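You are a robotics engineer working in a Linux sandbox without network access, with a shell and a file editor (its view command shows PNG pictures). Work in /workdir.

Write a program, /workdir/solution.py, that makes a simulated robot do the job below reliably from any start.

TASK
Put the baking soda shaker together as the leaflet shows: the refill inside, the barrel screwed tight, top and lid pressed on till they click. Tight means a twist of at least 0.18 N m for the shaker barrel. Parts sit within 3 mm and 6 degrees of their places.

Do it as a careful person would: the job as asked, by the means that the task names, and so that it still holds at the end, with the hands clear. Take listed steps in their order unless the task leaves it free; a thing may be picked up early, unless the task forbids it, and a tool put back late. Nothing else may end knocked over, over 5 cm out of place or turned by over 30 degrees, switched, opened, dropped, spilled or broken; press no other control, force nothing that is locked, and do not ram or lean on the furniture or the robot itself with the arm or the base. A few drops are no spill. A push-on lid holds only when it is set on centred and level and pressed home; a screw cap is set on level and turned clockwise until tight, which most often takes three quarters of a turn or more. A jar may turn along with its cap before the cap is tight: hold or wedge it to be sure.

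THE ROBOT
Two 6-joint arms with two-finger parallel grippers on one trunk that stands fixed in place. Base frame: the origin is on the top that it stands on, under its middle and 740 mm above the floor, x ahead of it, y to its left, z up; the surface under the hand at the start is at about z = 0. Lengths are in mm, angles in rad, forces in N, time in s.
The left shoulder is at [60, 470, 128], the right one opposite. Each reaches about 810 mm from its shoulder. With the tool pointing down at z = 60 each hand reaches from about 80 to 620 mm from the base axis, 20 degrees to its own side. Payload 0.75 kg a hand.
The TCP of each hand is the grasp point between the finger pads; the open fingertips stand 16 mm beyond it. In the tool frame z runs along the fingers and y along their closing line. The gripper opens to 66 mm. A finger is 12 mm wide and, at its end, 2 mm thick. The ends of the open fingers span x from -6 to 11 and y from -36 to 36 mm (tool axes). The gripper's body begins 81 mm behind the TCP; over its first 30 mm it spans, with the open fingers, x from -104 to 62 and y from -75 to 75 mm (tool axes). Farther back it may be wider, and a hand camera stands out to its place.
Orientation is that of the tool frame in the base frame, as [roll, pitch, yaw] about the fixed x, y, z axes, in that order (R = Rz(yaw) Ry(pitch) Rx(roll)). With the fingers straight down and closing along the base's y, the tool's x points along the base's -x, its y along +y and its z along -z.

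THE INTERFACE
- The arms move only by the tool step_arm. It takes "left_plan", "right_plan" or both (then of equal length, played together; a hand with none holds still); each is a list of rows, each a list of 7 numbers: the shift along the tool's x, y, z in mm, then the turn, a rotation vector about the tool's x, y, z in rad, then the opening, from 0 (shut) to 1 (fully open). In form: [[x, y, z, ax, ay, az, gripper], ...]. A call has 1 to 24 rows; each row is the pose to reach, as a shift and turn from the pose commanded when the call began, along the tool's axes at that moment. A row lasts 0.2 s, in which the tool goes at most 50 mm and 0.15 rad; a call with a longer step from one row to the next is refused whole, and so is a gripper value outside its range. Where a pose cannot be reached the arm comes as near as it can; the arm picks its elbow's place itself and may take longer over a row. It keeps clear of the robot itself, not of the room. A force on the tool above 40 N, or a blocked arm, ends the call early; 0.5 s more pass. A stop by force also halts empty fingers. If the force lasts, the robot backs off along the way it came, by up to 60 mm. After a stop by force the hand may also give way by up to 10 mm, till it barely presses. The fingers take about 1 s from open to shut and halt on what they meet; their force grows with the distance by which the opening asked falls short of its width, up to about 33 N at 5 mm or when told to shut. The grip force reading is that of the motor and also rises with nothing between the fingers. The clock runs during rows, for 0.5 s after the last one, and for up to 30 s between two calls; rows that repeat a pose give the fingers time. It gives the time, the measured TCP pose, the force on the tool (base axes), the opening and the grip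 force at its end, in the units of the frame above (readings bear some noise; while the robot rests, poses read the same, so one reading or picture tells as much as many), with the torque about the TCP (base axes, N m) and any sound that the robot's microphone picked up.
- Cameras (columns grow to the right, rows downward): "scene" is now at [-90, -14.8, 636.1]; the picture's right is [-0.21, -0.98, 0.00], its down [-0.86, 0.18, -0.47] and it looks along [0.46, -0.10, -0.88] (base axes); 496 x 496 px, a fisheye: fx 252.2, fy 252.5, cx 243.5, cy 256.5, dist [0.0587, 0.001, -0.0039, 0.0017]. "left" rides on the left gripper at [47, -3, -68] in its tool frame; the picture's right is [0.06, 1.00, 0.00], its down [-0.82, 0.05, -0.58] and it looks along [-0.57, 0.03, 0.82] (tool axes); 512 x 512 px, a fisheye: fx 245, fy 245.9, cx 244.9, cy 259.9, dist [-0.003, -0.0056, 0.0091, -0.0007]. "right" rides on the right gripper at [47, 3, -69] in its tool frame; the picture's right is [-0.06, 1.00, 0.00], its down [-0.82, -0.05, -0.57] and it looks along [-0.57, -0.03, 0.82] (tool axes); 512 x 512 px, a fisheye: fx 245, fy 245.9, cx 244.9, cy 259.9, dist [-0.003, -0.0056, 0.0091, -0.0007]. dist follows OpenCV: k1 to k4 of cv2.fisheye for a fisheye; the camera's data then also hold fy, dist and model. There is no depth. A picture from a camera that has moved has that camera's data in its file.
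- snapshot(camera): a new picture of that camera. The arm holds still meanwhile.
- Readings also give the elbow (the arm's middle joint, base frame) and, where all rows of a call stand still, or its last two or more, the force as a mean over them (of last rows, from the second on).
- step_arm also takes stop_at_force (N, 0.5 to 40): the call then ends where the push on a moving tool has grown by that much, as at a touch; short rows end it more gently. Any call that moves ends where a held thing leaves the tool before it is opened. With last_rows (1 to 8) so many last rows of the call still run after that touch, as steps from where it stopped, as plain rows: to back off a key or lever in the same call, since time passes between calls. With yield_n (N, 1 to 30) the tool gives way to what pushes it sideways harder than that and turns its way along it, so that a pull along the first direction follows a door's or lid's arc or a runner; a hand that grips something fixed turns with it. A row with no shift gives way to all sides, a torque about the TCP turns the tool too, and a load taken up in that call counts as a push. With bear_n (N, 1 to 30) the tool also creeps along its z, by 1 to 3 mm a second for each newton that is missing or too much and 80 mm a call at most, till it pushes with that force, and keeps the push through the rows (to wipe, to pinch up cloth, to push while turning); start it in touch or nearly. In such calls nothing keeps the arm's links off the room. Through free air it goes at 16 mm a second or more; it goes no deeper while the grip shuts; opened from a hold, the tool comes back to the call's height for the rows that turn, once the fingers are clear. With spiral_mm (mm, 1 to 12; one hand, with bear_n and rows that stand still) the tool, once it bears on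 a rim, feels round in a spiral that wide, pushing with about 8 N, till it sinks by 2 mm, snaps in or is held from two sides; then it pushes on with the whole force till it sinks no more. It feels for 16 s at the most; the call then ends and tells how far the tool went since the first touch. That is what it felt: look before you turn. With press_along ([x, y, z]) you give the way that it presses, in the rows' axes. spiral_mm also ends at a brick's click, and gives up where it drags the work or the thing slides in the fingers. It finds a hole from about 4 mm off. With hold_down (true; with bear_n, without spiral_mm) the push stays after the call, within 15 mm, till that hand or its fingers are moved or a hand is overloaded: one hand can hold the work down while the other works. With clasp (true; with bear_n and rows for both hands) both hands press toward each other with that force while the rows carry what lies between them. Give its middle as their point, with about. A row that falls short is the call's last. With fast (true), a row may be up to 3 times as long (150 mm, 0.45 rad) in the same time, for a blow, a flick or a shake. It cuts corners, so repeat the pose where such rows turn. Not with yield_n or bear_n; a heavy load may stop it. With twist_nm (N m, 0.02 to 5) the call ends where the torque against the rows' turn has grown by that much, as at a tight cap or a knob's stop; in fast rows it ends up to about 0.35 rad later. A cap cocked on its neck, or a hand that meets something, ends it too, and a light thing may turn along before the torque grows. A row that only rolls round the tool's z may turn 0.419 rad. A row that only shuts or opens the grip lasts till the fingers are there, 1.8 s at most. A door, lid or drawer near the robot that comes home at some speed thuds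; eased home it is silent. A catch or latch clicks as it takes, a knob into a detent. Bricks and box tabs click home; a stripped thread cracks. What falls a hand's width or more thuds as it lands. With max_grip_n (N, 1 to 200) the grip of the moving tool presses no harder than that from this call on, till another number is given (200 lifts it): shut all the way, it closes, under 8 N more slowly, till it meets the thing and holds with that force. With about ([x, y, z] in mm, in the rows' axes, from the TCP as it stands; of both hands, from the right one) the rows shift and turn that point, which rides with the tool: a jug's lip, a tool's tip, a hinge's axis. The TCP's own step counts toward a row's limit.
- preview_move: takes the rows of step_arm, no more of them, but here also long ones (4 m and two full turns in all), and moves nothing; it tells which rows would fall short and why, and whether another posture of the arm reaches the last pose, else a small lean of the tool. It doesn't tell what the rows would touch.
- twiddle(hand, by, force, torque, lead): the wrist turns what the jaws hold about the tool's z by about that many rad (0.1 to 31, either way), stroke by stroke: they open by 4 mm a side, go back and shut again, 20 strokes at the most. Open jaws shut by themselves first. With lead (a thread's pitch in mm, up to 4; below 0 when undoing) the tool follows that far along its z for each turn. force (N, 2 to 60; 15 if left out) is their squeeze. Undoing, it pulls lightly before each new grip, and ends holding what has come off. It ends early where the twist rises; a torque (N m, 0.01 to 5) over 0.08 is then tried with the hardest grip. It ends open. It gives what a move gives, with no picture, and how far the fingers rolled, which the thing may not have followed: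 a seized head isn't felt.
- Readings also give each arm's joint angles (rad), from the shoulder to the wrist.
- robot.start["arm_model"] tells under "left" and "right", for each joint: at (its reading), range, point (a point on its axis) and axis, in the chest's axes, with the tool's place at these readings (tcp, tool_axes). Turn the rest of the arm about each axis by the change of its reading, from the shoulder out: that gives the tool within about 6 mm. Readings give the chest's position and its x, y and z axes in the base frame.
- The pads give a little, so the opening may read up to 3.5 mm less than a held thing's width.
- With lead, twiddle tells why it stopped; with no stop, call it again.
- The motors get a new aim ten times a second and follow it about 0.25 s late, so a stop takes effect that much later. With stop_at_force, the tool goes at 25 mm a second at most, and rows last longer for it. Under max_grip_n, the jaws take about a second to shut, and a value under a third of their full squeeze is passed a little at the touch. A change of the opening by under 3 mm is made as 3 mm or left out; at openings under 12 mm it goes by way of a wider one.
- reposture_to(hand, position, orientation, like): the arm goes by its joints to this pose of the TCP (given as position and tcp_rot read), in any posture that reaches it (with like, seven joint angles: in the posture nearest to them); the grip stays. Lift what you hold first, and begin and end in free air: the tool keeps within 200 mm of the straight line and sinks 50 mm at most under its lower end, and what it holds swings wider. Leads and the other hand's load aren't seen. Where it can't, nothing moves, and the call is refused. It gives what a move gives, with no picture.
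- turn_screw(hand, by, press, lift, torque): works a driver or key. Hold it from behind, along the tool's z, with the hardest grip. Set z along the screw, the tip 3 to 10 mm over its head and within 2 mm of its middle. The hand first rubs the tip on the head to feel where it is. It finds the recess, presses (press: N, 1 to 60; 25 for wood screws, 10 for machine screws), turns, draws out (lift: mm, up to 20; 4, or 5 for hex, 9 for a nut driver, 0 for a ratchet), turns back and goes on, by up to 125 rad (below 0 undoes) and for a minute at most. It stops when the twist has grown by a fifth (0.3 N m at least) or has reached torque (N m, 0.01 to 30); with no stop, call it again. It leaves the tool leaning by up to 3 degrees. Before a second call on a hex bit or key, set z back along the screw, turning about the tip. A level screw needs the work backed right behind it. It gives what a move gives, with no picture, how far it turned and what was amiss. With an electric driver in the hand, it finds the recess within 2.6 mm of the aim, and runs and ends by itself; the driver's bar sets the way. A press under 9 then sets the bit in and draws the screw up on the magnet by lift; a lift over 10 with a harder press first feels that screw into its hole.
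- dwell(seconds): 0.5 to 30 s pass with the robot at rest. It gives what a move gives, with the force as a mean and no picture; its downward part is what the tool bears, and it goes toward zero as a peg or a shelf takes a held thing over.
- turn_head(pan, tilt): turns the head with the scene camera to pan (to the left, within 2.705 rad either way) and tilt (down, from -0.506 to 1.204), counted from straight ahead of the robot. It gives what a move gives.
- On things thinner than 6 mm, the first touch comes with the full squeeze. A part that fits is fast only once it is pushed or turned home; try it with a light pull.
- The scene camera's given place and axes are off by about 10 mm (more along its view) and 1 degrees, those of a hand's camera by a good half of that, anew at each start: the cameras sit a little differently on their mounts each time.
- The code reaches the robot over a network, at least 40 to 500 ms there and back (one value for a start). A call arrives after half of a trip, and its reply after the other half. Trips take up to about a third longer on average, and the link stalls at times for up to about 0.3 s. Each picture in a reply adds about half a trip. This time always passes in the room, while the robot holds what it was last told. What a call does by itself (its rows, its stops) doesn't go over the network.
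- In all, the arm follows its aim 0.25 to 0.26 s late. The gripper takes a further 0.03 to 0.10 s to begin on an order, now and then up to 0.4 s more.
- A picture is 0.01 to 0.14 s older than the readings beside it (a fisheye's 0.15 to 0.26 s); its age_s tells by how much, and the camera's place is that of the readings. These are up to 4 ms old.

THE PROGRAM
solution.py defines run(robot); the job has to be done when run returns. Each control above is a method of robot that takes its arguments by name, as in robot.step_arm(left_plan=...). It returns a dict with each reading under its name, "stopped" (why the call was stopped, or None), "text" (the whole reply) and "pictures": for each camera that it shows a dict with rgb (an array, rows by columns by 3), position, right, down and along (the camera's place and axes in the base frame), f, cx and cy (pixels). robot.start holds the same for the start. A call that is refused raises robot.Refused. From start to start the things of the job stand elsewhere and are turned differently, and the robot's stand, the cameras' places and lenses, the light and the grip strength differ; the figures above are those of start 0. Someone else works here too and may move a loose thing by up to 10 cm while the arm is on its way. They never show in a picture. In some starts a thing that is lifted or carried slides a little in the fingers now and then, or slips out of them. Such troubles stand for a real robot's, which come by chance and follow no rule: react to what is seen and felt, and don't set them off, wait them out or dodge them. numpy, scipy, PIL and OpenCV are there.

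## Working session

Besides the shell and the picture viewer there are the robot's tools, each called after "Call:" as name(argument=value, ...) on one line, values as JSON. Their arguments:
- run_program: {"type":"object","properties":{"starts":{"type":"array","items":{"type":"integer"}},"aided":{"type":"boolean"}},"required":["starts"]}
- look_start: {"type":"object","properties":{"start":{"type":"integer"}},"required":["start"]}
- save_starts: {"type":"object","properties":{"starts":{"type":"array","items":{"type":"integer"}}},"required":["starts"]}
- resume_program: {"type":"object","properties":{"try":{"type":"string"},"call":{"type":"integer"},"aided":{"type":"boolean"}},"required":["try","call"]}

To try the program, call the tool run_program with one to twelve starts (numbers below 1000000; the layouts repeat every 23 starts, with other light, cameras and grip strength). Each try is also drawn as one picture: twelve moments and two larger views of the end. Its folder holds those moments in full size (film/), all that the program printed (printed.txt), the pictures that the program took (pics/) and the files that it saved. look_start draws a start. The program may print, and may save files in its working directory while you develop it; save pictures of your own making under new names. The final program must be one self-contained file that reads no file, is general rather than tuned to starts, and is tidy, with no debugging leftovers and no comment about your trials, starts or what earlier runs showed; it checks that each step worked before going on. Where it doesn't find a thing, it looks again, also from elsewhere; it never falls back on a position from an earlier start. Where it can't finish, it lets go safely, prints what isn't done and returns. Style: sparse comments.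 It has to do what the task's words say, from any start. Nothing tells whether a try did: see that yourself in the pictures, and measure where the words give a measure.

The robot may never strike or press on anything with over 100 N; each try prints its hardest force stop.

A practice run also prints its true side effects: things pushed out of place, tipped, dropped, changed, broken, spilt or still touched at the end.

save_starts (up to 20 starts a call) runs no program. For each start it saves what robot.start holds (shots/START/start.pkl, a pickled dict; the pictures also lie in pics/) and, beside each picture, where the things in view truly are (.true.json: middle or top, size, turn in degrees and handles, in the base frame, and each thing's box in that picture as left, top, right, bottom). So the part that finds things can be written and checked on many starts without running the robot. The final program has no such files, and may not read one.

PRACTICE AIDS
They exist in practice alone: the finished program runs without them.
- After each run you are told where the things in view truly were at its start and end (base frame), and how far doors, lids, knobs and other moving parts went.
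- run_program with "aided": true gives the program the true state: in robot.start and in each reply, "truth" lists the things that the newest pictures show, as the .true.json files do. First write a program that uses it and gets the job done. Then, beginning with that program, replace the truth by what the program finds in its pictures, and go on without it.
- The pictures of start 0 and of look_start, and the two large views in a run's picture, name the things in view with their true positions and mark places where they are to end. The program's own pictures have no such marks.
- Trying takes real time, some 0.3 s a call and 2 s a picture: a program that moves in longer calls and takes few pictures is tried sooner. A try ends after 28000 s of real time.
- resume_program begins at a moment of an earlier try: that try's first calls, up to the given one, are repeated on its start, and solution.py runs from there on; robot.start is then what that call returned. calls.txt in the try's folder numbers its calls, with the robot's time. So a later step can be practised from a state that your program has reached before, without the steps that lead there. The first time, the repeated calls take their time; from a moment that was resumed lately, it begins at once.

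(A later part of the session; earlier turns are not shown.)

```bash
cd /workdir && wc -l src/*.py dev/*.py && cat src/e_job.py
```

```text
   198 src/a_geom.py
   279 src/b_view.py
   244 src/c_arm.py
   146 src/d_scene.py
   652 src/e_job.py
    37 dev/base0.py
    15 dev/build.py
    26 dev/calfing.py
    71 dev/calfing2.py
    71 dev/calprof.py
    77 dev/dbg.py
    22 dev/e1.py
    11 dev/e10.py
    16 dev/e2.py
    28 dev/e3.py
    26 dev/e4.py
    15 dev/e5.py
    35 dev/e6.py
    23 dev/e7.py
    14 dev/e8.py
    38 dev/e9.py
    32 dev/fric.py
    28 dev/kin.py
    42 dev/lib.py
    14 dev/mont.py
     7 dev/mv.py
    35 dev/offs.py
   232 dev/proto.py
    15 dev/sc.py
    22 dev/sc1.py
     9 dev/sc2.py
    13 dev/show.py
    10 dev/tr.py
    10 dev/truth.py
   146 dev/vis0.py
    11 dev/z.py
  2670 total


@dataclass(frozen=True)
class Hold:
    """Height of the gripped point on a part's axis, how far the fingertips reach beyond it, and the width there."""
    height: float
    depth: float
    width: float
    force: float = 200
    inside: bool = False

    @property
    def opening(self):
        return self.width - 8 if self.inside else OPEN

    def holds(self, width):
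        return width < self.width + 2.2 if self.inside else abs(width - self.width) < 6


HOLDS = {'cup': Hold(52, 6, 50.6, 20), 'refill': Hold(72, 9, 42.7, 9), 'seal': Hold(8, 3, 46.3, inside=True),
         'barrel': Hold(48, 10, 52.5), 'band': Hold(28, 4.5, 46, inside=True), 'sieve': Hold(11.5, 2.7, 53, 12),
         'top': Hold(15, 6, 59.6, 25), 'lid': Hold(7.5, 4, 49.6, 25)}
# Side play of the parts in the shaker, and for each the parts that it has to pass, with the height of its foot there.
PLAY = {'cup': 0.01, 'refill': 1.0, 'seal': 0.8, 'barrel': 0.2, 'band': 0.8, 'sieve': 0.8, 'top': 0.2, 'lid': 0.2}
GATES = {'refill': [('cup', 58, 2.0)], 'seal': [('refill', 82, 1.8), ('cup', 58, 1.3)],
         'barrel': [('refill', 87, 3.0), ('refill', 74, 1.8), ('cup', 58, 1.0)], 'band': [('barrel', 106, 1.5)],
         'sieve': [('barrel', 106, 2.0)], 'top': [('sieve', 113.6, 1.0)], 'lid': [('top', 124.8, 1.0)]}
THREAD_START = 54.0
COLLAR = 12.7
TWIST = 0.24
SNAPPING = ('top', 'lid')
# The mast and the arms' feet: x, y, radius.
POSTS = np.array([[0.0, 0.0, 45.0], [60.0, 470.0, 70.0], [60.0, -470.0, 70.0]])
PAD = 2.0
FINGERTIPS = Body('cup', np.array([PAD, 0.0, TIP]), -UP)


@cache
def hand_points(opening=OPEN):
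    fingers = [[x, side * y, TIP - t] for t in np.linspace(0, 97, 12) for x in (-6 - 0.32 * t, 2, 11 + 0.15 * t)
               for y in (opening / 2 + 1, min(opening / 2 + 3 + 0.45 * t, 75)) for side in (1, -1)]
    body = [[x, y, z] for x in np.linspace(-104, 62, 12) for y in np.linspace(-75, 75, 11) for z in (-81, -115)]
    camera = [[x, y, -52] for x in np.linspace(28, 76, 5) for y in np.linspace(-25, 25, 5)]
    return np.array(fingers + body + camera)


def grip_point(body, R):
    hold = HOLDS[body.name]
    return body.at(hold.height) - R @ [0 if body.name == 'barrel' else PAD, 0, TIP - hold.depth]


def hover_point(body, R, gap):
    p = grip_point(body, R)
    return p - R[:, 2] * (TIP - ((body.hull() - p) @ R[:, 2]).min() + gap)


def foot_first(view, refill):
    """Turns a lying refill's model end for end if the green bar of its label, which marks the foot, is at the top."""
    up = unit(across(view.eye - refill.middle, refill.axis))
    turns = np.linspace(-1.25, 1.25, 25)[:, None]
    arc = refill.shape.radius * (np.cos(turns) * up + np.sin(turns) * np.cross(refill.axis, up))
    ends = [refill.at(heights[:, None, None]) + arc for heights in (np.arange(4.0, 17), refill.shape.height - np.arange(4.0, 17))]
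    foot, top = (np.percentile(np.log(view.sample(view.pixel(end)) + 8) @ [-1, 1, 0], 95) for end in ends)
    SAY('  label', foot, top)  #dbg
    return refill if foot > top else Body(refill.name, refill.top, -refill.axis)


class Job:
    def __init__(self, robot):
        self.robot = robot
        self.arms = [Arm(robot, side) for side in ('left', 'right')]
        self.board, self.parts, self.doubted = None, {}, []
        self.held = None
        self.cup, self.count = None, 0
        self.fastened = set()

    @property
    def stack(self):
        return stack_on(self.cup, self.count)

    @property
    def load(self):
        return self.held or FINGERTIPS

    @property
    def carried(self):
        return self.arm.from_tool(self.load)

    # Getting about

    def outline(self, opening=None):
        hand = hand_points(opening or round(self.arm.width))
        return hand if self.held is None else np.vstack([hand, self.held.hull()])

    def room(self, p, R, without=None):
        """Distance of the hand, and of what it holds, from everything but the top that the parts stand on."""
        local = self.outline(without and HOLDS[without].opening)
        points = local @ R.T + p
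        bodies = [body for body in [*self.parts.values(), *self.stack] if body.name != without]
        gaps = [body.distance(points).min() for body in bodies if norm((body.middle - p)[:2]) < 260]
        floor = points[local[:, 2] < -50, 2].min() - BOARD_TOP
        return min(floor, (norm(points[:, None, :2] - POSTS[:, :2]) - POSTS[:, 2]).min(), *gaps)

    def travel(self, p, R):
        """Rises as far as needed, crosses over and comes down to the pose."""
        arm = self.arm
        goal = arm.posture(p, R, 0.05)
        if goal is None:
            raise Failed(f'the {arm.side} hand cannot reach {np.round(p)}')
        lowest = self.outline()
        best = None
        for height in range(50, 260, 20):
            first, last = np.r_[arm.p[:2], max(arm.p[2], height)], np.r_[p[:2], max(p[2], height)]
            for bow in (0, 90):
                start = arm.inverse(first, arm.R, arm.q)
                if not arm.allows(start, 0.0):
                    continue
                middle = (first + last) / 2 + [bow, 0, 0]
                path = arm.line(middle, R, 45, start, (start + goal) / 2)
                rest = None if path is None else arm.line(last, R, 45, path[-1], goal)
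                if rest is not None:
                    path = np.vstack([path, rest[1:]])
                    poses = [arm.forward(q)[:2] for q in path]
                    room = min(min(self.room(*pose), (lowest @ pose[1][2]).min() + pose[0][2] - BOARD_TOP) for pose in poses)
                    if best is None or room > best[0] + 2:
                        best = room, first, path
            if best and best[0] > 20:
                break
        if best is None or best[0] < 0:
            raise Failed(f'no free way to {np.round(p)}')
        _, first, path = best
        SAY('travel', arm.side, p, 'room', best[0], 'z', first[2], len(path))  #dbg
        if first[2] > arm.p[2] + 3:
            arm.move(first, step=25)
        if not arm.follow(np.vstack([arm.q, path[1:]]), rest=1):
            raise Failed(f'the {arm.side} hand was stopped on its way')
        arm.move(p, R)

    def park(self):
        arm = self.arm
        if norm(arm.p - arm.home) > 30:
            self.travel(arm.home, downward(0.0))
        arm.jump(arm.posture(arm.home, downward(0.0)))

    def use(self, arm):
        if arm is not self.arm:
            self.park()
            self.arm = arm

    # Finding the parts

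    def wake(self):
        """Brings both hands out of the scene camera's way, and finds their cameras' places."""
        for arm in self.arms:
            if arm.mount: continue  #dbg
            for shift in (0, 60, -60):
                arm.jump(arm.posture(arm.home + [shift, 0, 0], downward(0.0)))
                if arm.calibrate():
                    break
            else:
                raise Failed(f'the {arm.side} camera does not show the fingers')

    def overviews(self):
        self.park()
        for pan in np.roll([0.0, 0.6, -0.6], len(self.doubted)):
            self.robot.turn_head(pan=float(pan), tilt=1.2)
            view = View(self.robot.snapshot(camera='scene')['pictures']['scene'])
            fits = view.align(*plate_edges(), 3.0) > 0.6
            TRACE('scene', view=view, truth=dict(self.robot.truth))  #dbg
            if fits:
                self.board = find_board(view) or self.board
                if self.board:
                    yield view
        for arm in self.arms if self.board and self.held is None else []:
            self.use(arm)
            self.travel(np.array([330.0, 190.0 * arm.sign, 330.0]), downward(0.0) @ rot([0, 0.6, 0]))
            yield arm.look()

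    def survey(self, wanted):
        """Looks over the table, from more places if needed, till the cup and the wanted part are found."""
        names = [name for name in ['cup', *ORDER[max(self.count, 1):]] if self.held is None or name != self.held.name]
        found = {}
        for view in self.overviews():
            found = Survey(view, self.board).find(names, max(self.count, 1), self.doubted) | found
            SAY('survey', *[f'{n}{np.round(b.middle)}t{angle(b.axis, UP):.0f} {TRUE(n)}' for n, b in found.items()])  #dbg
            missing = [name for name in names if name in ('cup', wanted) and name not in found]
            if not missing:
                self.parts = found
                self.cup = found.pop('cup') if self.count else None
                return
        raise Failed(f'the {wanted} or the cup is nowhere to be seen')

    def find(self, guesses, shift, tilt, view=None):
        fit = search(view or self.arm.look(), guesses, shift, tilt)
        SAY('  find', fit.body.name, fit.match, 'moved', fit.body.top - guesses[0].top, 'ang', angle(fit.body.axis, guesses[0].axis), 'tool', self.arm.to_tool(fit.body).foot, TRUE(fit.body.name))  #dbg
        if fit.match < 0.4:
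            self.doubted.append(guesses[0])
            raise Failed(f'the {fit.body.name} is not where it was')
        return fit.body

    # Picking up and putting down

    def best_grip(self, body, arms):
        edge = self.board.outward(body.middle) * (-48 < self.board.inside(body.middle) < 8)
        options = []
        for arm in arms:
            if abs(body.axis[2]) < 0.5:
                level = unit(np.cross(UP, body.axis))
                ways = [(-rot(-level * lean) @ body.axis, sign * level, abs(lean - 0.95)) for lean in (0.8, 0.95, 1.1) for sign in (1, -1)]
                turns = [(np.column_stack([np.cross(y, z), y, z]), 10 * cost) for z, y, cost in ways]
            else:
                turns = [(swing(UP, body.axis) @ downward(arm.bearing(body.foot) + roll) @ rot([0, lean, 0]), 2 * abs(roll) + 50 * abs(lean))
                         for roll in np.arange(-2.6, 2.61, 0.2) for lean in (0, -0.3, 0.3, -0.5, 0.5)]
            for R, cost in turns:
                p = grip_point(body, R)
                room = self.room(p, R, body.name)
                cost += 25 * abs(R[:, 1] @ edge) + 40 * abs(R[2, 1]) + 0.03 * norm(p - arm.shoulder)
                options.append((min(room, 22) + 2 * min(room, 8) - cost, room, arm, R))
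        for _, room, arm, R in sorted(options, key=lambda option: -option[0]):
            if room > -3 and all(arm.posture(p, R) is not None for p in (grip_point(body, R), hover_point(body, R, 45))):
                SAY('grip plan', body.name, arm.side, 'room', room, 'lean', angle(-R[:, 2], body.axis), 'q', arm.posture(grip_point(body, R), R))  #dbg
                return arm, R
        raise Failed(f'no way to grip the {body.name}')

    def approach(self, name):
        """Brings a hand over a part, and gives the part as that hand sees it, and how to turn the hand for the grip."""
        for _ in range(3):
            planned = self.parts[name]
            arm, R = self.best_grip(planned, self.arms)
            self.use(arm)
            self.travel(hover_point(planned, R, 35), R)
            guesses = [planned]
            if planned.axis[2] > 0.5:
                others = [place(name, planned.foot) for place in (self.board.stand, self.board.lean)]
                guesses += [other.moved((planned.middle - other.middle) * [1, 1, 0]) for other in others
                            if self.board.bears(other) and angle(other.axis, planned.axis) > 5]
            view = arm.look()
            body = self.find(guesses, 8, 4, view)
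            if name == 'refill' and body.axis[2] < 0.5:
                body = foot_first(view, body)
            if angle(body.axis, planned.axis) < 9:
                break
            self.parts[name] = body.moved(planned.middle - body.middle)
        return body, swing(planned.axis, body.axis) @ R

    def pick(self, name):
        body, R = self.approach(name)
        arm, hold = self.arm, HOLDS[name]
        arm.grip = hold.opening / OPEN
        for gap in (10, 6):
            arm.settle(hover_point(body, R, gap), R, side=1.0 if gap < 10 else 9, height=4)
            axis, body = body.axis, self.find([body], 2, 2)
            R = swing(axis, body.axis) @ R
        for _ in range(4):
            arm.move(grip_point(body, R), R, step=6, free=False)
            body = self.find([body], 1.2, 1)
            miss = (grip_point(body, arm.R) - arm.p) @ arm.R
            if abs(miss[0]) < 1.5 and abs(miss[1]) < 1.2 and abs(miss[2]) < min(0.5 + hold.depth / 4, 2.5):
                break
        SAY('  miss', miss)  #dbg
        arm.set_grip(hold.width + 3 if hold.inside else 0, hold.force)
        SAY('gripped', name, arm.width, arm.reply[arm.side + '_grip_force'])  #dbg
        held = arm.to_tool(body)
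        self.held = held.moved(-held.at(hold.height) * [0, 1, 0], swing(held.axis, unit(held.axis * [1, 0, 1])), held.at(hold.height))
        del self.parts[name]
        arm.move(arm.p + (32 if body.axis[2] > 0.5 else 85) * UP, step=10)
        self.see_held(arm.look(), 1.5)

    def see_held(self, view, size, screens=()):
        """Updates the held part's place in the hand; if it has slid or swung far, the search is widened."""
        arm, hold = self.arm, HOLDS[self.held.name]
        pivot = self.carried.at(hold.height)
        for size, swings in ((size, [0]), (3, [0] if hold.inside else np.arange(-1.2, 1.3, 0.2))):
            guesses = [self.carried.moved(0, rot(arm.R[:, 1] * turn), pivot) for turn in swings]
            tilt = 0.05 if hold.inside and size < 3 else size * np.array([0.3, 1.4, 0.1])
            fit = search(view, guesses, size * np.array([1, 0.2, 1.4]), tilt, screens=screens, R=arm.R, pivot=pivot)
            SAY('  held', self.held.name, fit.match, 'foot', arm.to_tool(fit.body).foot, 'axis', np.degrees(arm.to_tool(fit.body).axis[:2]), 'w', arm.width)  #dbg
            if fit.match > 0.42:
                break
        if not hold.holds(arm.width) or fit.match < 0.3:
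            raise Dropped(f'the {self.held.name} is no longer in the fingers')
        self.held = arm.to_tool(fit.body)

    def carry_pose(self, foot, axis, R):
        R = swing(R @ self.load.axis, axis) @ R
        return foot - R @ self.load.foot, R

    def free_spot(self, site):
        """A place on the board for the held part, clear of the others and of where the shaker is built."""
        spots = np.stack(np.meshgrid(np.arange(200, 460, 15), np.arange(-440, 441, 15), [BOARD_TOP]), -1).reshape(-1, 3)
< truncated lines 330-408 >
...      if self.held:
                self.put_down(site if self.held.name == 'cup' else self.free_spot(site))
            for name, gap in self.clearances(site).items():
                if gap < 0:
                    self.pick(name)
                    self.put_down(self.free_spot(site))
            if norm(self.parts['cup'].foot - site) > 8:
                self.pick('cup')
                self.put_down(site)
            self.survey('cup')
            if norm(self.parts['cup'].top - site - SHAPES['cup'].height * UP) > 20:
                raise Failed('the cup does not stand where it was put')
            self.cup, self.count = self.parts.pop('cup'), 1
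        for arm in self.arms[::-1]:
            if not arm.tuned:
                self.tune(arm)

    # Building it

    def see_stack(self, view, shift, loose=None):
        """Updates the shaker's place. A loose part, one that is not on its seat, is taken as a screen."""
        self.cup = Body('cup', self.cup.top * [1, 1, 0] + BOARD_TOP * UP, UP)
        stack = [body for body in self.stack if loose is None or body.name != loose.name]
        own = [(PLAY[body.name], 0.4 * (body.name != 'cup') + 0.01, 0.2) for body in stack]
        for size in (shift, 6):
            fit = locate(view, stack, [size, size, 0.7], 0.4, [loose] if loose else [], own=own)
            SAY('  stack', fit.match, 'moved', (fit.bodies[0].top - self.cup.top) @ self.arm.R, 'cup', fit.bodies[0].foot, np.degrees(fit.bodies[0].axis[:2]), 'side', np.array([norm(across(b.foot - fit.bodies[0].foot, self.cup.axis)) for b in fit.bodies]))  #dbg
            if fit.match > 0.33:
                self.cup = fit.bodies[0]
                return {body.name: body.top for body in fit.bodies}
        raise Failed('the shaker is not where it was')

    def level(self, body):
        return (body.foot - self.cup.foot) @ self.cup.axis

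    def summit(self, bodies):
        return max(((body.hull() - self.cup.foot) @ self.cup.axis).max() for body in bodies)

    def lower(self, centre, level, **options):
        """Brings the held part's foot, or the bare fingertips, to a level over the cup's foot, on the upright line through centre."""
        foot = centre + self.cup.axis * (level - (centre - self.cup.foot) @ self.cup.axis)
        self.arm.move(*self.carry_pose(foot, unit(self.cup.axis + UP), self.arm.R), lever=self.load.foot[2], **options)

    def thread(self, centres, target, level, play):
        """Centres the held part just over the target and lowers it, again and again till it has entered."""
        arm, goal = self.arm, level + 4
        for _ in range(20):
            self.lower(centres[target], goal, step=12 if goal > level else 3, free=False)
            view = arm.look()
            self.see_held(view, 0.6, self.stack)
            centres = self.see_stack(view, 0.6, self.carried)
            gap, off = self.level(self.carried) - level, across(self.carried.foot - centres[target], self.cup.axis)
            SAY('  gate', target, 'goal', goal - level, 'gap', gap, 'off', off @ arm.R, 'F', arm.force, REL(self.held.name))  #dbg
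            if gap < -2.2 and norm(off) < play + 3:
                return centres
            if goal > level and gap > 1.5:
                arm.learn()
            if goal > level:
                goal = level + (-4.5 if norm(off) < play + 0.5 else 3)
            else:
                goal = level + (gap - 5 if norm(off) < 0.7 * play and goal > level - 5 else 3)
        raise Failed(f'the {self.held.name} does not go over the {target}')

    def sink(self):
        """Lowers the held part till it, or the fingertips in it, come to rest."""
        name, centre = self.held.name, self.carried.foot
        floor = THREAD_START if name == 'barrel' else self.held.shape.seat
        if HOLDS[name].inside:
            floor = GATES[name][-1][1] + TIP - self.held.foot[2] + 1.5
        for _ in range(5):
            level = self.level(self.carried)
            if level < floor + 1:
                break
            self.lower(centre, max(level - 25, floor - 1), step=4, free=False)
            SAY('  sink', self.level(self.carried), 'floor', floor, 'F', self.arm.force, REL(name))  #dbg
            if self.level(self.carried) > level - 1:
                break

    def insert(self, name):
        """Takes a part and sets it on or into the shaker. The barrel also gets its first turn."""
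        for _ in range(3):
            if self.held is None:
                self.pick(name)
            if self.held.name == name and angle(self.held.axis, -UP) < 12:
                break
            self.put_down(self.free_spot(self.cup.foot))
        else:
            raise Failed(f'the {name} does not stay upright in the fingers')
        CHECK(self, 'holding ' + name)  #dbg
        arm, height = self.arm, self.summit(self.stack)
        p, R = self.carry_pose(self.cup.at(height + 14), UP, downward(arm.bearing(self.cup.foot) + 1.8 * arm.sign))
        self.travel(p - 50 * R[:, 0], R)
        view = arm.look()
        self.see_held(view, 1.5)
        centres = self.see_stack(view, 3, self.carried)
        self.lower(centres[GATES[name][0][0]], height + 10)
        for gate in GATES[name]:
            centres = self.thread(centres, *gate)
        self.sink()
        body = self.carried
        self.count += 1
        if name == 'barrel':
            self.turn(14)
        self.release(HOLDS[name].width - 2 if HOLDS[name].inside else OPEN, [body, *self.stack], 10)
        return body

    def upright_posture(self):
        """Joint angles that keep the hand's load at its level, upright and over the middle of the cup."""
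        q = self.arm.inverse(*self.carry_pose(self.cup.at(self.level(self.carried)), UP, self.arm.R), self.arm.q)
        if q is None:
            raise Failed('the shaker is out of reach')
        return q

    def turn(self, push):
        """One clockwise stroke, bearing down so that the cup stays put. True if the twist rose as at a tight thread."""
        arm, q = self.arm, self.upright_posture()
        arm.follow([arm.q, q, q, q], push * np.array([0, 0.5, 1]))
        tight, end = False, arm.limits[5, 0] + 0.2
        while not tight and arm.q[5] > end + 0.25:
            rolls = np.arange(arm.q[5], end, -0.14)[:10]
            stopped = not arm.follow([np.r_[q[:5], roll] for roll in rolls], push, twist_nm=TWIST)
            tight = 'torque grew' in arm.reply['text'] or arm.torque[2] > TWIST + 0.12
            SAY('  screw', arm.q[5], 'level', self.level(self.carried), 'tilt', np.degrees(arm.R[:2, 2]), 'F', arm.force, 'T', arm.torque.tolist(), PEEK(), REL('barrel'), TRUE('barrel'), TRUE('cup'))  #dbg
            if stopped and not tight:
                raise Failed('the hand was stopped while turning the barrel')
        arm.follow([arm.q] * 4, [0, 0, 0] if stopped else push * np.array([0.6, 0.3, 0]))
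        return tight

    def screw(self, barrel):
        """Turns the barrel stroke by stroke, with the fingertips down on its collar, till the twist rises at its seat."""
        arm = self.arm
        for stroke in range(7):
            R = downward(arm.bearing(barrel.foot) + (arm.limits[5, 1] - 0.3) * np.sign(arm.axes[5, 2]) * -1)
            if stroke:
                arm.follow([arm.q, np.r_[arm.q[:5], arm.q[5] / 2], np.r_[arm.q[:5], arm.limits[5, 1] - 0.3]], rest=1)
            else:
                self.travel(hover_point(barrel, R, 8), R)
            R = swing(arm.R[:, 2], -UP) @ arm.R
            arm.settle(grip_point(barrel, R), R, side=2, height=4)
            barrel = self.find([barrel], 1.5, 1)
            arm.settle(barrel.at(COLLAR + TIP + 2), R, step=10)
            arm.set_grip(0)
            if not HOLDS['barrel'].holds(arm.width):
                raise Failed('the barrel is not between the fingers')
            self.held = Body('barrel', arm.to_tool(barrel).foot * UP, -UP)
            self.cup = Body('cup', self.carried.foot * [1, 1, 0] + self.cup.foot * UP, UP)
            tight = self.turn(26 if stroke < 4 else 33)
            barrel = self.carried
            self.held = None
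            arm.set_grip(OPEN)
            if tight:
                self.release(OPEN, [barrel], 10)
                return self.fastened.add('barrel')
        raise Failed('the barrel does not get tight')

    def press(self, body):
        """Pushes a part home with the fingertips on its top; a ring that is askew gets one of them on its high side."""
        arm, name, shape = self.arm, body.name, body.shape
        ring, askew = HOLDS[name].inside, angle(body.axis, self.cup.axis) > 5
        opening = 14 if not ring else shape.tubes[0][0] + shape.radius - (3.4 if askew else 2.4)
        clear = self.summit([body, *self.stack])
        if askew and ring:
            bearing = arm.bearing(self.cup.foot)
            roll = (np.arctan2(body.axis[1], body.axis[0]) - bearing) % np.pi - np.pi / 2
            R = downward(bearing + roll)
            self.travel(*self.carry_pose(self.cup.at(clear + 10), UP, R))
        elif norm(across(self.carried.foot - self.cup.foot, UP)) > 10:
            self.travel(*self.carry_pose(self.cup.at(clear + 10), UP, arm.R))
        arm.set_grip(opening)
        start = max(self.summit([body]), GATES[name][-1][1]) + 4
        for _ in range(8):
            self.lower(self.cup.foot, start, step=10)
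            if ring:
                self.see_stack(arm.look(), 0.8, body)
            off = across(self.carried.foot - self.cup.foot, self.cup.axis)
            SAY('  tips', self.level(self.carried), off @ arm.R, REL(name))  #dbg
            if norm(off) < (0.9 if ring else 2):
                break
        self.lower(self.cup.foot, self.summit([body]) - 2, step=3, free=False)
        arm.heard, last = '', 0
        for push in (12, 18, 24, 29, 34) if name in SNAPPING else (10, 14, 18, 22, 26, 29):
            if not arm.follow([self.upright_posture()] * 5, np.linspace(last, push, 4), rest=1):
                push = 0
                break
            last = push
            SAY('  press', push, 'level', self.level(self.carried) - shape.height, 'tilt', np.degrees(arm.R[:2, 2]), 'F', arm.force, arm.heard, PEEK(), REL(name), TRUE('cup'))  #dbg
            if 'snap' in arm.heard if name in SNAPPING else self.level(self.carried) < shape.seat + shape.height + 1:
                break
        arm.follow([arm.q] * 5, np.linspace(push, 0, 5)[1:])
        if 'snap' in arm.heard:
            self.fastened.add(name)
        self.lower(self.carried.foot, clear + 10, step=10, free=False)

    def inspect(self, name):
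        """Looks at the shaker from the side, and gives the pose of the part that was put on last."""
        arm, seated = self.arm, self.stack[-1]
        R = downward(arm.bearing(self.cup.foot))
        arm.grip = 1.0
        self.travel(self.cup.at(self.summit(self.stack) + 8 + TIP) + 75 * R[:, 0], R)
        view = arm.look()
        self.see_stack(view, 3)
        *below, seated = self.stack
        rises = np.arange(0, GATES[name][-1][1] - seated.shape.seat + 1, 2 if name == 'seal' else 6)
        guesses = [seated.moved(rise * seated.axis) for rise in rises]
        if name == 'seal':
            tint = Tint(view, guesses[4], below)
            leans = [rot(0.2 * rot(UP * turn)[:, 0]) for turn in np.arange(8) * np.pi / 4]
            body = tint.fit(guesses + [guess.moved(0, lean, guess.middle) for guess in guesses for lean in leans])
            match = tint.share(body) - 0.25
        else:
            fit = search(view, guesses, 2, 2, screens=below)
            body, match = fit.body, fit.match
        SAY('INSPECT', name, match, 'level', self.level(body), 'ang', angle(body.axis, self.cup.axis), 'off', norm(across(body.foot - self.cup.foot, self.cup.axis)), REL(name), TRUE('cup'))  #dbg
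        if match < 0.38 or norm(across(body.middle - self.cup.foot, self.cup.axis)) > 4:
            self.count -= 1
            raise Failed(f'the {name} is not on the shaker')
        return body

    def add(self, name):
        fresh = name not in ORDER[:self.count]
        body = self.insert(name) if fresh else None
        for _ in range(5):
            if name == 'barrel' and body:
                self.screw(body)
            elif body and (name in SNAPPING or name == 'seal' or not fresh):
                self.press(body)
            fresh, body = False, self.inspect(name)
            seated = abs(self.level(body) - body.shape.seat) < 2.2 and angle(body.axis, self.cup.axis) < 5
            if seated and (name in self.fastened or name not in ('barrel', *SNAPPING)):
                return
        raise Failed(f'the {name} does not go home')

    def back_off(self, error):
        """Gets the hand clear after a mishap. A part that was lost over the shaker counts as put on, till it is inspected."""
        arm = self.arm
        if self.held and (isinstance(error, Dropped) or self.held.name in ORDER[:self.count]):
            name = self.held.name
            if self.count and name == ORDER[self.count] and norm((self.carried.foot - self.cup.foot)[:2]) < 15:
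                self.count += 1
            self.held = None
            arm.set_grip(HOLDS[name].width - 2 if HOLDS[name].inside else OPEN)
        near = [body for body in [*self.parts.values(), *self.stack] if norm((body.middle - arm.p)[:2]) < 120]
        lowest = (self.outline() @ arm.R[2]).min() + arm.p[2]
        rise = max([BOARD_TOP + 30] + [body.hull()[:, 2].max() for body in near]) + 15 - lowest
        if rise > 0:
            arm.move(arm.p + rise * unit(UP - arm.R[:, 2]), step=10, free=False)
        if self.held is None:
            arm.set_grip(OPEN)

    def step(self, name):
        """Does one step of the leaflet, taking stock and trying again after each mishap."""
        error = None
        for _ in range(7):
            try:
                if error:
                    self.back_off(error)
                if error or name not in self.parts:
                    self.survey(name)
                return self.set_cup() if name == 'cup' else self.add(name)
            except (Failed, self.robot.Refused) as mishap:
                SAY('FAILED', name, mishap)  #dbg
                error = mishap
        raise error

    def give_up(self, error):
        for action in (lambda: self.back_off(error), lambda: self.held and self.put_down(self.free_spot(self.cup.foot if self.cup else 0)), self.park):
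            with suppress(Failed, self.robot.Refused):
                action()


def run(robot):
    job, todo = Job(robot), list(ORDER)
    job, todo = RESUME(robot, job, todo)  #dbg
    try:
        job.wake()
        while todo:
            CHECK(job, todo[0])  #dbg
            job.step(todo[0])
            todo.pop(0)
        job.park()
    except (Failed, robot.Refused) as error:
        job.give_up(error)
        print(f'Stopped: {error}. Not done: {", ".join(todo) or "parking the hand"}.')
```

```bash
cd /workdir && cat src/a_geom.py src/c_arm.py
```

```text
"""Assembles the baking soda shaker: cup, refill, seal, barrel, band, sieve, top, lid."""
from contextlib import suppress
from dataclasses import dataclass
from functools import cache, partial

import cv2
import numpy as np
from scipy.optimize import least_squares
from scipy.spatial.transform import Rotation

UP = np.array([0.0, 0.0, 1.0])
BOARD_SIZE = np.array([410.0, 800.0])
BOARD_TOP = 9.0
TIP = 16.0
OPEN = 66.0


def rot(w):
    return Rotation.from_rotvec(w).as_matrix()


def rotvec(R):
    return Rotation.from_matrix(R).as_rotvec()


def norm(v):
    return np.linalg.norm(v, axis=-1)


def unit(v):
    return v / (np.linalg.norm(v, axis=-1, keepdims=True) + 1e-12)


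def across(v, axis):
    return v - (v @ axis)[..., None] * axis


def angle(a, b):
    return np.degrees(np.arctan2(norm(np.cross(a, b)), a @ b))


def swing(a, b):
    return rot(unit(np.cross(a, b)) * np.radians(angle(a, b)))


def downward(yaw):
    return rot(UP * yaw) @ np.diag([-1.0, 1.0, -1.0])


@dataclass(frozen=True)
class Shape:
    """A round part: tubes (inner radius, outer radius, z from, z to) and visible rings (radius, z, weight)."""
    tubes: tuple
    rings: tuple
    seat: float

    @property
    def height(self):
        return max(t[3] for t in self.tubes)

    @property
    def radius(self):
        return max(t[1] for t in self.tubes)


SHAPES = {
    'cup': Shape(((0, 29.4, 0, 4), (23.5, 29.4, 4, 39.7), (23.5, 25.3, 39.7, 57.8)),
                 ((29.9, 0, 0.7), (29.9, 4.6, 0.5), (29.3, 39.7, 1), (25.4, 39.9, 0.6), (25.3, 57.8, 0.6), (23.5, 57.8, 1.3)), 0.0),
    'refill': Shape(((0, 21.3, 0, 81.4),), ((21.3, 1.5, 0.6), (21.3, 81.4, 1)), 5.0),
    'seal': Shape(((26.9, 29.4, 0, 8),), ((29.3, 0.4, 1), (29.3, 7.6, 1), (27, 0.4, 0.8), (27, 7.6, 0.8)), 40.0),
    'barrel': Shape(((26.4, 29.6, 0, 12.7), (23.3, 26.3, 12.7, 58)),
                    ((29.6, 0, 0.8), (29.6, 12.7, 0.6), (26.5, 12.9, 0.7), (26.3, 58, 1), (23.3, 58, 1), (23.3, 12.7, 0.6), (26.4, 0, 0.8)), 48.0),
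    'band': Shape(((28, 29.9, 0, 28),), ((29.9, 0, 1), (29.9, 28, 1), (28, 0, 1), (28, 28, 0.6)), 60.7),
    'sieve': Shape(((0, 20.7, 0, 7.4), (0, 26.5, 7.4, 15)), ((20.7, 0, 0.4), (26.5, 7.4, 0.5), (26.5, 15, 1), (18.9, 15, 0.7)), 98.6),
    'top': Shape(((0, 29.7, 0, 22.3), (0, 20.8, 22.3, 31)), ((29.7, 0, 0.8), (29.7, 22.3, 1), (20.8, 31, 0.6), (21, 22.5, 0.4)), 93.8),
    'lid': Shape(((0, 24.7, 0, 11.8),), ((24.7, 0, 0.7), (24.7, 11.8, 1)), 117.5),
}
ORDER = list(SHAPES)


@dataclass(frozen=True)
class Body:
    """A part, placed by the middle of its foot and its axis."""
    name: str
    foot: np.ndarray
    axis: np.ndarray

    @property
    def shape(self):
        return SHAPES[self.name]

    @property
    def middle(self):
        return self.at(self.shape.height / 2)

    @property
    def top(self):
        return self.at(self.shape.height)

    def at(self, z):
        return self.foot + z * self.axis

    def moved(self, shift, R=np.eye(3), about=np.zeros(3)):
        return Body(self.name, about + R @ (self.foot - about) + shift, R @ self.axis)

    def cast(self, starts, rays, grow=0.0):
        """The multiple of each ray at which it meets the part, or infinity."""
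        P = starts - self.foot
        z, dz = P @ self.axis, rays @ self.axis + 1e-9
        P, D = across(P, self.axis), across(rays, self.axis)
        square = (D * D).sum(-1) + 1e-12
        nearest = -(P * D).sum(-1) / square
        miss = (P * P).sum(-1) - square * nearest ** 2
        first = np.inf
        for inner, outer, z0, z1 in self.shape.tubes:
            t0, t1 = (z0 - grow - z) / dz, (z1 + grow - z) / dz
            wall, bore = (np.sqrt(np.maximum(r * r - miss, 0) / square) for r in (outer + grow, inner and inner - grow))
            t = np.maximum(np.maximum(np.minimum(t0, t1), 0), nearest - wall)
            t = np.where(abs(t - nearest) < bore, nearest + bore, t)
            first = np.minimum(first, np.where(t < np.minimum(np.maximum(t0, t1), nearest + wall), t, np.inf))
        return first

    def hides(self, points, eye, grow=-0.15):
        return self.cast(points, eye - points, grow) < 1

    def outline(self, eye, count=90):
        """Points, tangents and weights of the edges that can be seen from eye."""
        side = across(eye - self.foot, self.axis) + 1e-6
        u, far = unit(side), norm(side)
        v = np.cross(self.axis, u)
        t = (np.arange(count) + 0.5)[:, None] * 2 * np.pi / count
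        radial, tangent = np.cos(t) * u + np.sin(t) * v, np.cos(t) * v - np.sin(t) * u
        rows = [(self.at(z) + r * radial, tangent, np.full(count, w)) for r, z, w in self.shape.rings]
        for _, r, z0, z1 in self.shape.tubes:
            if far > 1.02 * r and z1 - z0 > 5.5:
                zs = np.arange(z0 + 1.5, z1 - 1, 180 / count)[:, None]
                weight = np.full(len(zs), np.clip(1.5 * far / norm(eye - self.middle), 0.3, 1))
                for sign in (1, -1):
                    rim = r * (u * r / far + sign * v * np.sqrt(1 - (r / far) ** 2))
                    rows.append((self.at(zs) + rim, np.tile(sign * self.axis, (len(zs), 1)), weight))
        points, tangents, weights = (np.concatenate(column) for column in zip(*rows))
        seen = ~self.hides(points, eye)
        return points[seen], tangents[seen], weights[seen]

    def distance(self, points):
        P = points - self.middle
        side = norm(across(P, self.axis)) - self.shape.radius
        height = abs(P @ self.axis) - self.shape.height / 2
        return np.hypot(np.maximum(side, 0), np.maximum(height, 0)) + np.minimum(np.maximum(side, height), 0)

    def hull(self):
        u = unit(np.cross(self.axis, [0.6, 0.7, 0.3]))
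        t = np.arange(12)[:, None] * np.pi / 6
        ring = self.shape.radius * (np.cos(t) * u + np.sin(t) * np.cross(self.axis, u))
        return np.concatenate([ring + self.foot, ring + self.middle, ring + self.top])


def stack_on(cup, count):
    return [Body(name, cup.at(SHAPES[name].seat), cup.axis) for name in ORDER[:count]]


@dataclass(frozen=True)
class Board:
    middle: np.ndarray
    yaw: float

    def margins(self, point):
        local = (point[..., :2] - self.middle) @ rot(UP * self.yaw)[:2, :2]
        return BOARD_SIZE / 2 - abs(local), np.sign(local)

    def inside(self, point):
        return self.margins(point)[0].min(-1)

    def outward(self, point):
        margins, signs = self.margins(point)
        return rot(UP * self.yaw)[:, margins.argmin()] * signs[margins.argmin()]

    def support(self, point):
        return BOARD_TOP * (self.inside(point) > -10)

    def stand(self, name, point):
        return Body(name, np.r_[point[:2], self.support(point)], UP)

    def lean(self, name, point):
        """The part with its foot there, tilted over the board's edge."""
        radius = SHAPES[name].tubes[0][1]
        slope = BOARD_TOP / (radius + np.clip(-self.inside(point), 0, radius))
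        return Body(name, np.r_[point[:2], radius * slope], unit(UP + slope * self.outward(point)))

    def bears(self, body):
        """Whether the part could rest like this, as far as its place is known."""
        radius, tilt = body.shape.tubes[0][1], angle(body.axis, UP)
        off = abs(self.inside(body.foot) + radius / 2) - radius / 2
        return tilt > 60 or (off < 6 if tilt > 5 else off > -6)

    def lay(self, name, point, yaw):
        shape, axis = SHAPES[name], rot(UP * yaw)[:, 0]
        return Body(name, np.r_[point[:2], self.support(point) + shape.radius] - axis * shape.height / 2, axis)


class Failed(Exception):
    pass


class Dropped(Failed):
    pass


# Edges of one finger in the tool frame, with y counted from the half opening: far edge, tip, outer edge.
FINGER_EDGES = np.array([[[-1.1, -0.06, 15.9], [-22.5, 5.97, -42.0]],
                         [[7.0, -0.07, 16.4], [-1.5, -0.07, 16.2]],
                         [[8.9, 2.67, 15.3], [16.8, 20.2, -24.3]]])
JOINTS = [0, 1, 3, 4, 5, 6]
SAG = np.array([0.0, -14.0, -12.0, 0.0, 1.0, 0.0]) / 1000
STICK = np.array([3.5, 11.0, 9.0, 3.0, 5.0, 2.5]) / 1000
SLACK = np.array([5.0, 10.0]) / 1000
STIFFNESS = 300e3
# Likely errors of an arm's readings: six joint offsets, shift and tilt of the tool, shift of the base.
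ERRORS = np.array([0.01, 0.012, 0.012, 0.045, 0.035, 0.06, 0.4, 0.4, 0.004, 0.004, 6.0, 6.0, 2.0])
NOMINAL = np.zeros(len(ERRORS))


def finger_edges(width):
    points, tangents = [], []
    for side in (1, -1):
        for (a, b), count, outward in zip(FINGER_EDGES, (24, 8, 18), (-1, -1, 1)):
            points.append((np.linspace(a, b, count) + [0, width / 2, 0]) * [1, side, 1])
            tangents.append(np.tile(unit(b - a) * [1, side, 1] * side * outward, (count, 1)))
    return np.concatenate(points), np.concatenate(tangents)


class Arm:
    """One arm, with a model of its joints that is corrected by what its camera sees."""

    def __init__(self, robot, side):
        self.robot, self.side = robot, side
        self.sign = 1 if side == 'left' else -1
        model, chest = robot.start['arm_model'][side], np.array(robot.start['chest position'])
        self.q0 = np.array(model['at'])[JOINTS]
        self.limits = np.array(model['range'])[JOINTS]
        self.pivots = np.array(model['point'])[JOINTS] + chest
        self.axes = unit(np.array(model['axis'])[JOINTS])
        self.tool0 = np.array(model['tcp']) + chest, rot(rotvec(np.array(model['tool_axes']).T))
        self.shoulder = self.pivots[1]
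        self.errors, self.trim, self.stick = NOMINAL, np.zeros(6), STICK
        self.grip = 1.0
        self.heard = ''
        self.mount, self.tuned = None, False
        self.home = np.array([300.0, 470.0 * self.sign, 230.0])
        self.read(robot.start)
        self.aim = self.reading

    def forward(self, q, errors=None):
        errors = self.errors if errors is None else errors
        R, t, axes, pivots = np.eye(3), errors[10:], [], []
        for axis, pivot, turn in zip(self.axes, self.pivots, rot(self.axes * (q + errors[:6] - self.q0)[:, None])):
            axes.append(R @ axis)
            pivots.append(R @ pivot + t)
            t, R = t + R @ (pivot - turn @ pivot), R @ turn
        p, R, axes = R @ self.tool0[0] + t, R @ self.tool0[1], np.array(axes)
        p = p + R[:, :2] @ errors[6:8]
        return p, R @ rot([*errors[8:10], 0]), np.vstack([np.cross(axes, p - np.array(pivots)).T, axes.T])

    def inverse(self, p, R, q, errors=None):
        for _ in range(30):
            p_now, R_now, J = self.forward(q, errors)
            miss = np.r_[p - p_now, rotvec(R @ R_now.T)]
            if norm(miss[:3]) + 300 * norm(miss[3:]) < 0.005:
                return q
            step = np.linalg.lstsq(J, miss, rcond=None)[0]
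            q = q + step * min(1, 0.3 / abs(step).max())
        return None

    def bearing(self, p):
        return np.arctan2(p[1] - self.shoulder[1], p[0] - self.shoulder[0])

    def allows(self, q, margin=0.1):
        return q is not None and (abs(q - self.limits.mean(1)) < np.ptp(self.limits, axis=1) / 2 - margin).all() \
            and q[2] > 0.3 + margin and q[4] > 0.2 + margin

    def posture(self, p, R, margin=0.15):
        """Joint angles for a pose in the usual elbow-up posture, or None if it is out of reach."""
        bearing = self.bearing(p - 200 * R[:, 2])
        roll = rotvec(R @ (swing(-UP, R[:, 2]) @ downward(bearing)).T) @ -R[:, 2]
        q = self.inverse(p, R, np.array([bearing * self.axes[0, 2], 0.1, 1.6, 0, 1.4, roll * np.sign(self.axes[5, 2])]))
        return q if self.allows(q, margin) else None

    def read(self, reply):
        self.reply = reply
        self.reading = np.array(reply[self.side + '_position']), Rotation.from_euler('xyz', reply[self.side + '_tcp_rot']).as_matrix()
        self.width = reply[self.side + '_width']
        self.force = np.array(reply[self.side + '_ft_force'])
        self.torque = np.array(reply[self.side + '_ft_torque'])
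        q = np.array(reply[self.side + '_joint angles'])[JOINTS]
        exact = self.inverse(*self.reading, q, NOMINAL)
        self.q = q if exact is None else exact
        self.p, self.R, _ = self.forward(self.q)
        self.heard += ' '.join(line for line in reply['text'].split('\n') if line.startswith('heard'))

    def lead(self, q, way=0, push=0):
        """The commanded pose that brings the joints to q against weight and friction, pushing down with push."""
        p, _, J = self.forward(q)
        load = np.ones(6)
        load[1] = norm((p - self.shoulder)[:2]) / 450
        return self.forward(q + load * (SAG + way * self.stick) + self.trim - push * J[2] / STIFFNESS, NOMINAL)[:2]

    def play(self, poses, **options):
        """Sends commanded poses; False if the call ended early."""
        for first in range(0, len(poses), 24):
            p0, R0 = self.aim
            part = poses[first:first + 24]
            rows = [[*map(float, R0.T @ (p - p0)), *map(float, rotvec(R0.T @ R)), self.grip] for p, R in part]
            reply = self.robot.step_arm(**{self.side + '_plan': rows}, **options)
            self.read(reply)
            self.aim = part[-1]
            if reply['stopped'] or 'out of reach' in reply['text']:
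                nearest = min(part, key=lambda pose: norm(rotvec(pose[1].T @ self.reading[1])))
                self.aim = nearest if 'twist_nm' in options and 'measured one' not in reply['text'] else self.reading
                if 'left the tool' in reply['text']:
                    raise Dropped('it slipped out of the fingers')
                return False
        return True

    def follow(self, path, pushes=0, rest=0, **options):
        """Plays a path of joint angles that begins at the present ones."""
        poses = [self.aim]
        ways = np.clip(np.diff(path, axis=0) * (len(path) - 1) / 0.001, -1, 1)
        for q, way, push in zip(path[1:], ways, np.broadcast_to(pushes, len(ways))):
            (p0, R0), (p, R) = poses[-1], self.lead(q, way, push)
            shift, twist = p - p0, rotvec(R0.T @ R)
            count = int(max(norm(shift) / 49, norm(twist) / 0.148)) + 1
            poses += [(p0 + shift * k / count, R0 @ rot(twist * k / count)) for k in range(1, count + 1)]
        done = self.play(poses[1:] + poses[-1:] * rest, **options)
        TRACE('move', side=self.side, start=path[0], want=path[-1], got=self.q, way=way, push=push, err=self.p - self.forward(path[-1])[0], F=self.force)  #dbg
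        return done

    def line(self, p, R, step=35.0, start=None, goal=None):
        """Joint angles along a straight line; given those at its end, the tool turns as the joints would turn it."""
        path = [self.q if start is None else start]
        p0, R0, _ = self.forward(path[0])
        twist = rotvec(R0.T @ R)
        turn = norm(twist) if goal is None else max(norm(twist), abs(goal - path[0])[[3, 5]].max())
        count = int(max(norm(p - p0) / step, turn / 0.11)) + 1
        for share in np.arange(1, count + 1) / count:
            R = R0 @ rot(twist * share) if goal is None else self.forward(path[0] + (goal - path[0]) * share)[1]
            path.append(self.inverse(p0 + (p - p0) * share, R, path[-1]))
            if not self.allows(path[-1], 0.0):
                return None

    def move(self, p, R=None, step=35.0, lever=TIP, free=True):
        """Goes straight to a pose. The wrist stands in for turns of base and shoulder too small to beat their friction."""
        R = self.R if R is None else R
        path = self.line(p, R, step)
        if path is None:
            raise Failed(f'the {self.side} hand cannot reach {np.round(p)}')
        spared = (self.q - path)[:, :2] * (abs(self.q - path)[:, :2].max(0) < SLACK)
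        J = self.forward(path[-1])[2]
        J = J[:3] + np.cross(J[3:].T, lever * R[:, 2]).T
        path[:, :2] += spared
        path[:, 2:5] -= np.linalg.solve(J[:, 2:5], J[:, :2] @ spared.T).T
        if not self.follow(path, rest=int(norm(p - self.p) > 10 * (len(path) - 1))):
            raise Failed(f'the {self.side} hand was stopped')
        self.miss = path[-1] - self.q, np.sign(path[-1] - path[-2])
        if free:
            self.learn()

    def learn(self):
        """Adapts to what the last move, made in free air, fell short by."""
        miss, way = self.miss
        self.trim = np.clip(self.trim + 0.25 * miss, -0.02, 0.02)
        self.stick = np.clip(self.stick + 0.08 * way * miss, 0.5 * STICK, 2 * STICK)

    def settle(self, p, R, side=0.7, height=2.0, tries=3, lever=TIP, **options):
        for _ in range(tries):
            self.move(p, R, lever=lever, **options)
            miss = R.T @ (p - self.p + lever * (R - self.R)[:, 2])
            if norm(miss[:2]) < side and abs(miss[2]) < height:
                break

    def jump(self, q):
        """Goes by the joints through free air, which also makes the commanded pose known again."""
        p, R = self.lead(q)
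        euler = Rotation.from_matrix(R).as_euler('xyz')
        like = np.insert(q, 2, 0).tolist()
        self.read(self.robot.reposture_to(hand=self.side, position=p.tolist(), orientation=euler.tolist(), like=like))
        self.aim = p, R

    def tune(self, sightings, body):
        """Fits the errors of the readings to views of a body, each as joint angles and its pose in the tool frame."""
        def misses(x):
            rows = [x]
            for q, seen in sightings:
                p, R, _ = self.forward(q, x * ERRORS)
                rows += [(p + R @ seen.top - body.top) / [0.3, 0.3, 0.6], (R @ seen.axis - body.axis)[:2] / 0.012]
            return np.concatenate(rows)
        result = least_squares(misses, self.errors / ERRORS, loss='soft_l1', f_scale=1.5)
        self.tuned = np.percentile(abs(result.fun), 80) < 3
        if self.tuned:
            self.errors = result.x * ERRORS
            self.p, self.R, _ = self.forward(self.q)
        SAY('tune', self.side, self.errors * np.where(ERRORS < 1, 1000, 1), '\n', result.fun[len(ERRORS):].reshape(-1, 5).T)  #dbg
        return self.tuned

    def set_grip(self, width, force=200):
        self.grip = float(np.clip(width / OPEN, 0, 1))
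        for _ in range(4):
            before = self.width
            self.play([self.aim], max_grip_n=force)
            if abs(self.width - before) < 0.3 or abs(self.width - width) < 2:
                break

    def calibrate(self):
        """Finds the camera's place on the hand from the outline of the open fingers."""
        view = View(self.robot.snapshot(camera=self.side)['pictures'][self.side])
        view.eye, view.R = self.R.T @ (view.eye - self.p), self.R.T @ view.R
        if view.align(*finger_edges(self.width), 1.5) > 0.75:
            self.mount = view.eye, view.R
        return self.mount

    def look(self):
        view = View(self.robot.snapshot(camera=self.side)['pictures'][self.side])
        self.place_camera(view)
        TRACE('look', side=self.side, view=view, p=self.p, R=self.R, width=self.width, mount=self.mount, q=self.q, errors=self.errors)  #dbg
        return view

    def place_camera(self, view):
        view.eye, view.R = self.p + self.R @ self.mount[0], self.R @ self.mount[1]
        mask = np.zeros(view.rgb.shape[:2], np.uint8)
        points = view.pixel(finger_edges(self.width)[0] @ self.R.T + self.p)
        for finger in (points[:50], points[50:]):
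            far, tip, outer = finger[:24], finger[24:32], finger[32:]
            wide = np.sign(outer[-1, 0] - tip[0, 0]) * 400
            polygon = np.vstack([far[::-1], tip[::-1], outer, outer[-1] + [wide, -15], [outer[-1, 0] + wide, 600], [far[-1, 0], 600]])
            cv2.fillPoly(mask, [np.round(polygon).astype(np.int32)], 1)
        view.fingers = cv2.dilate(mask, np.ones((7, 7), np.uint8)), self.p, self.R[:, 1], self.width

    def to_tool(self, body):
        return body.moved(-self.R.T @ self.p, self.R.T)

    def from_tool(self, body):
        return body.moved(self.p, self.R)
```

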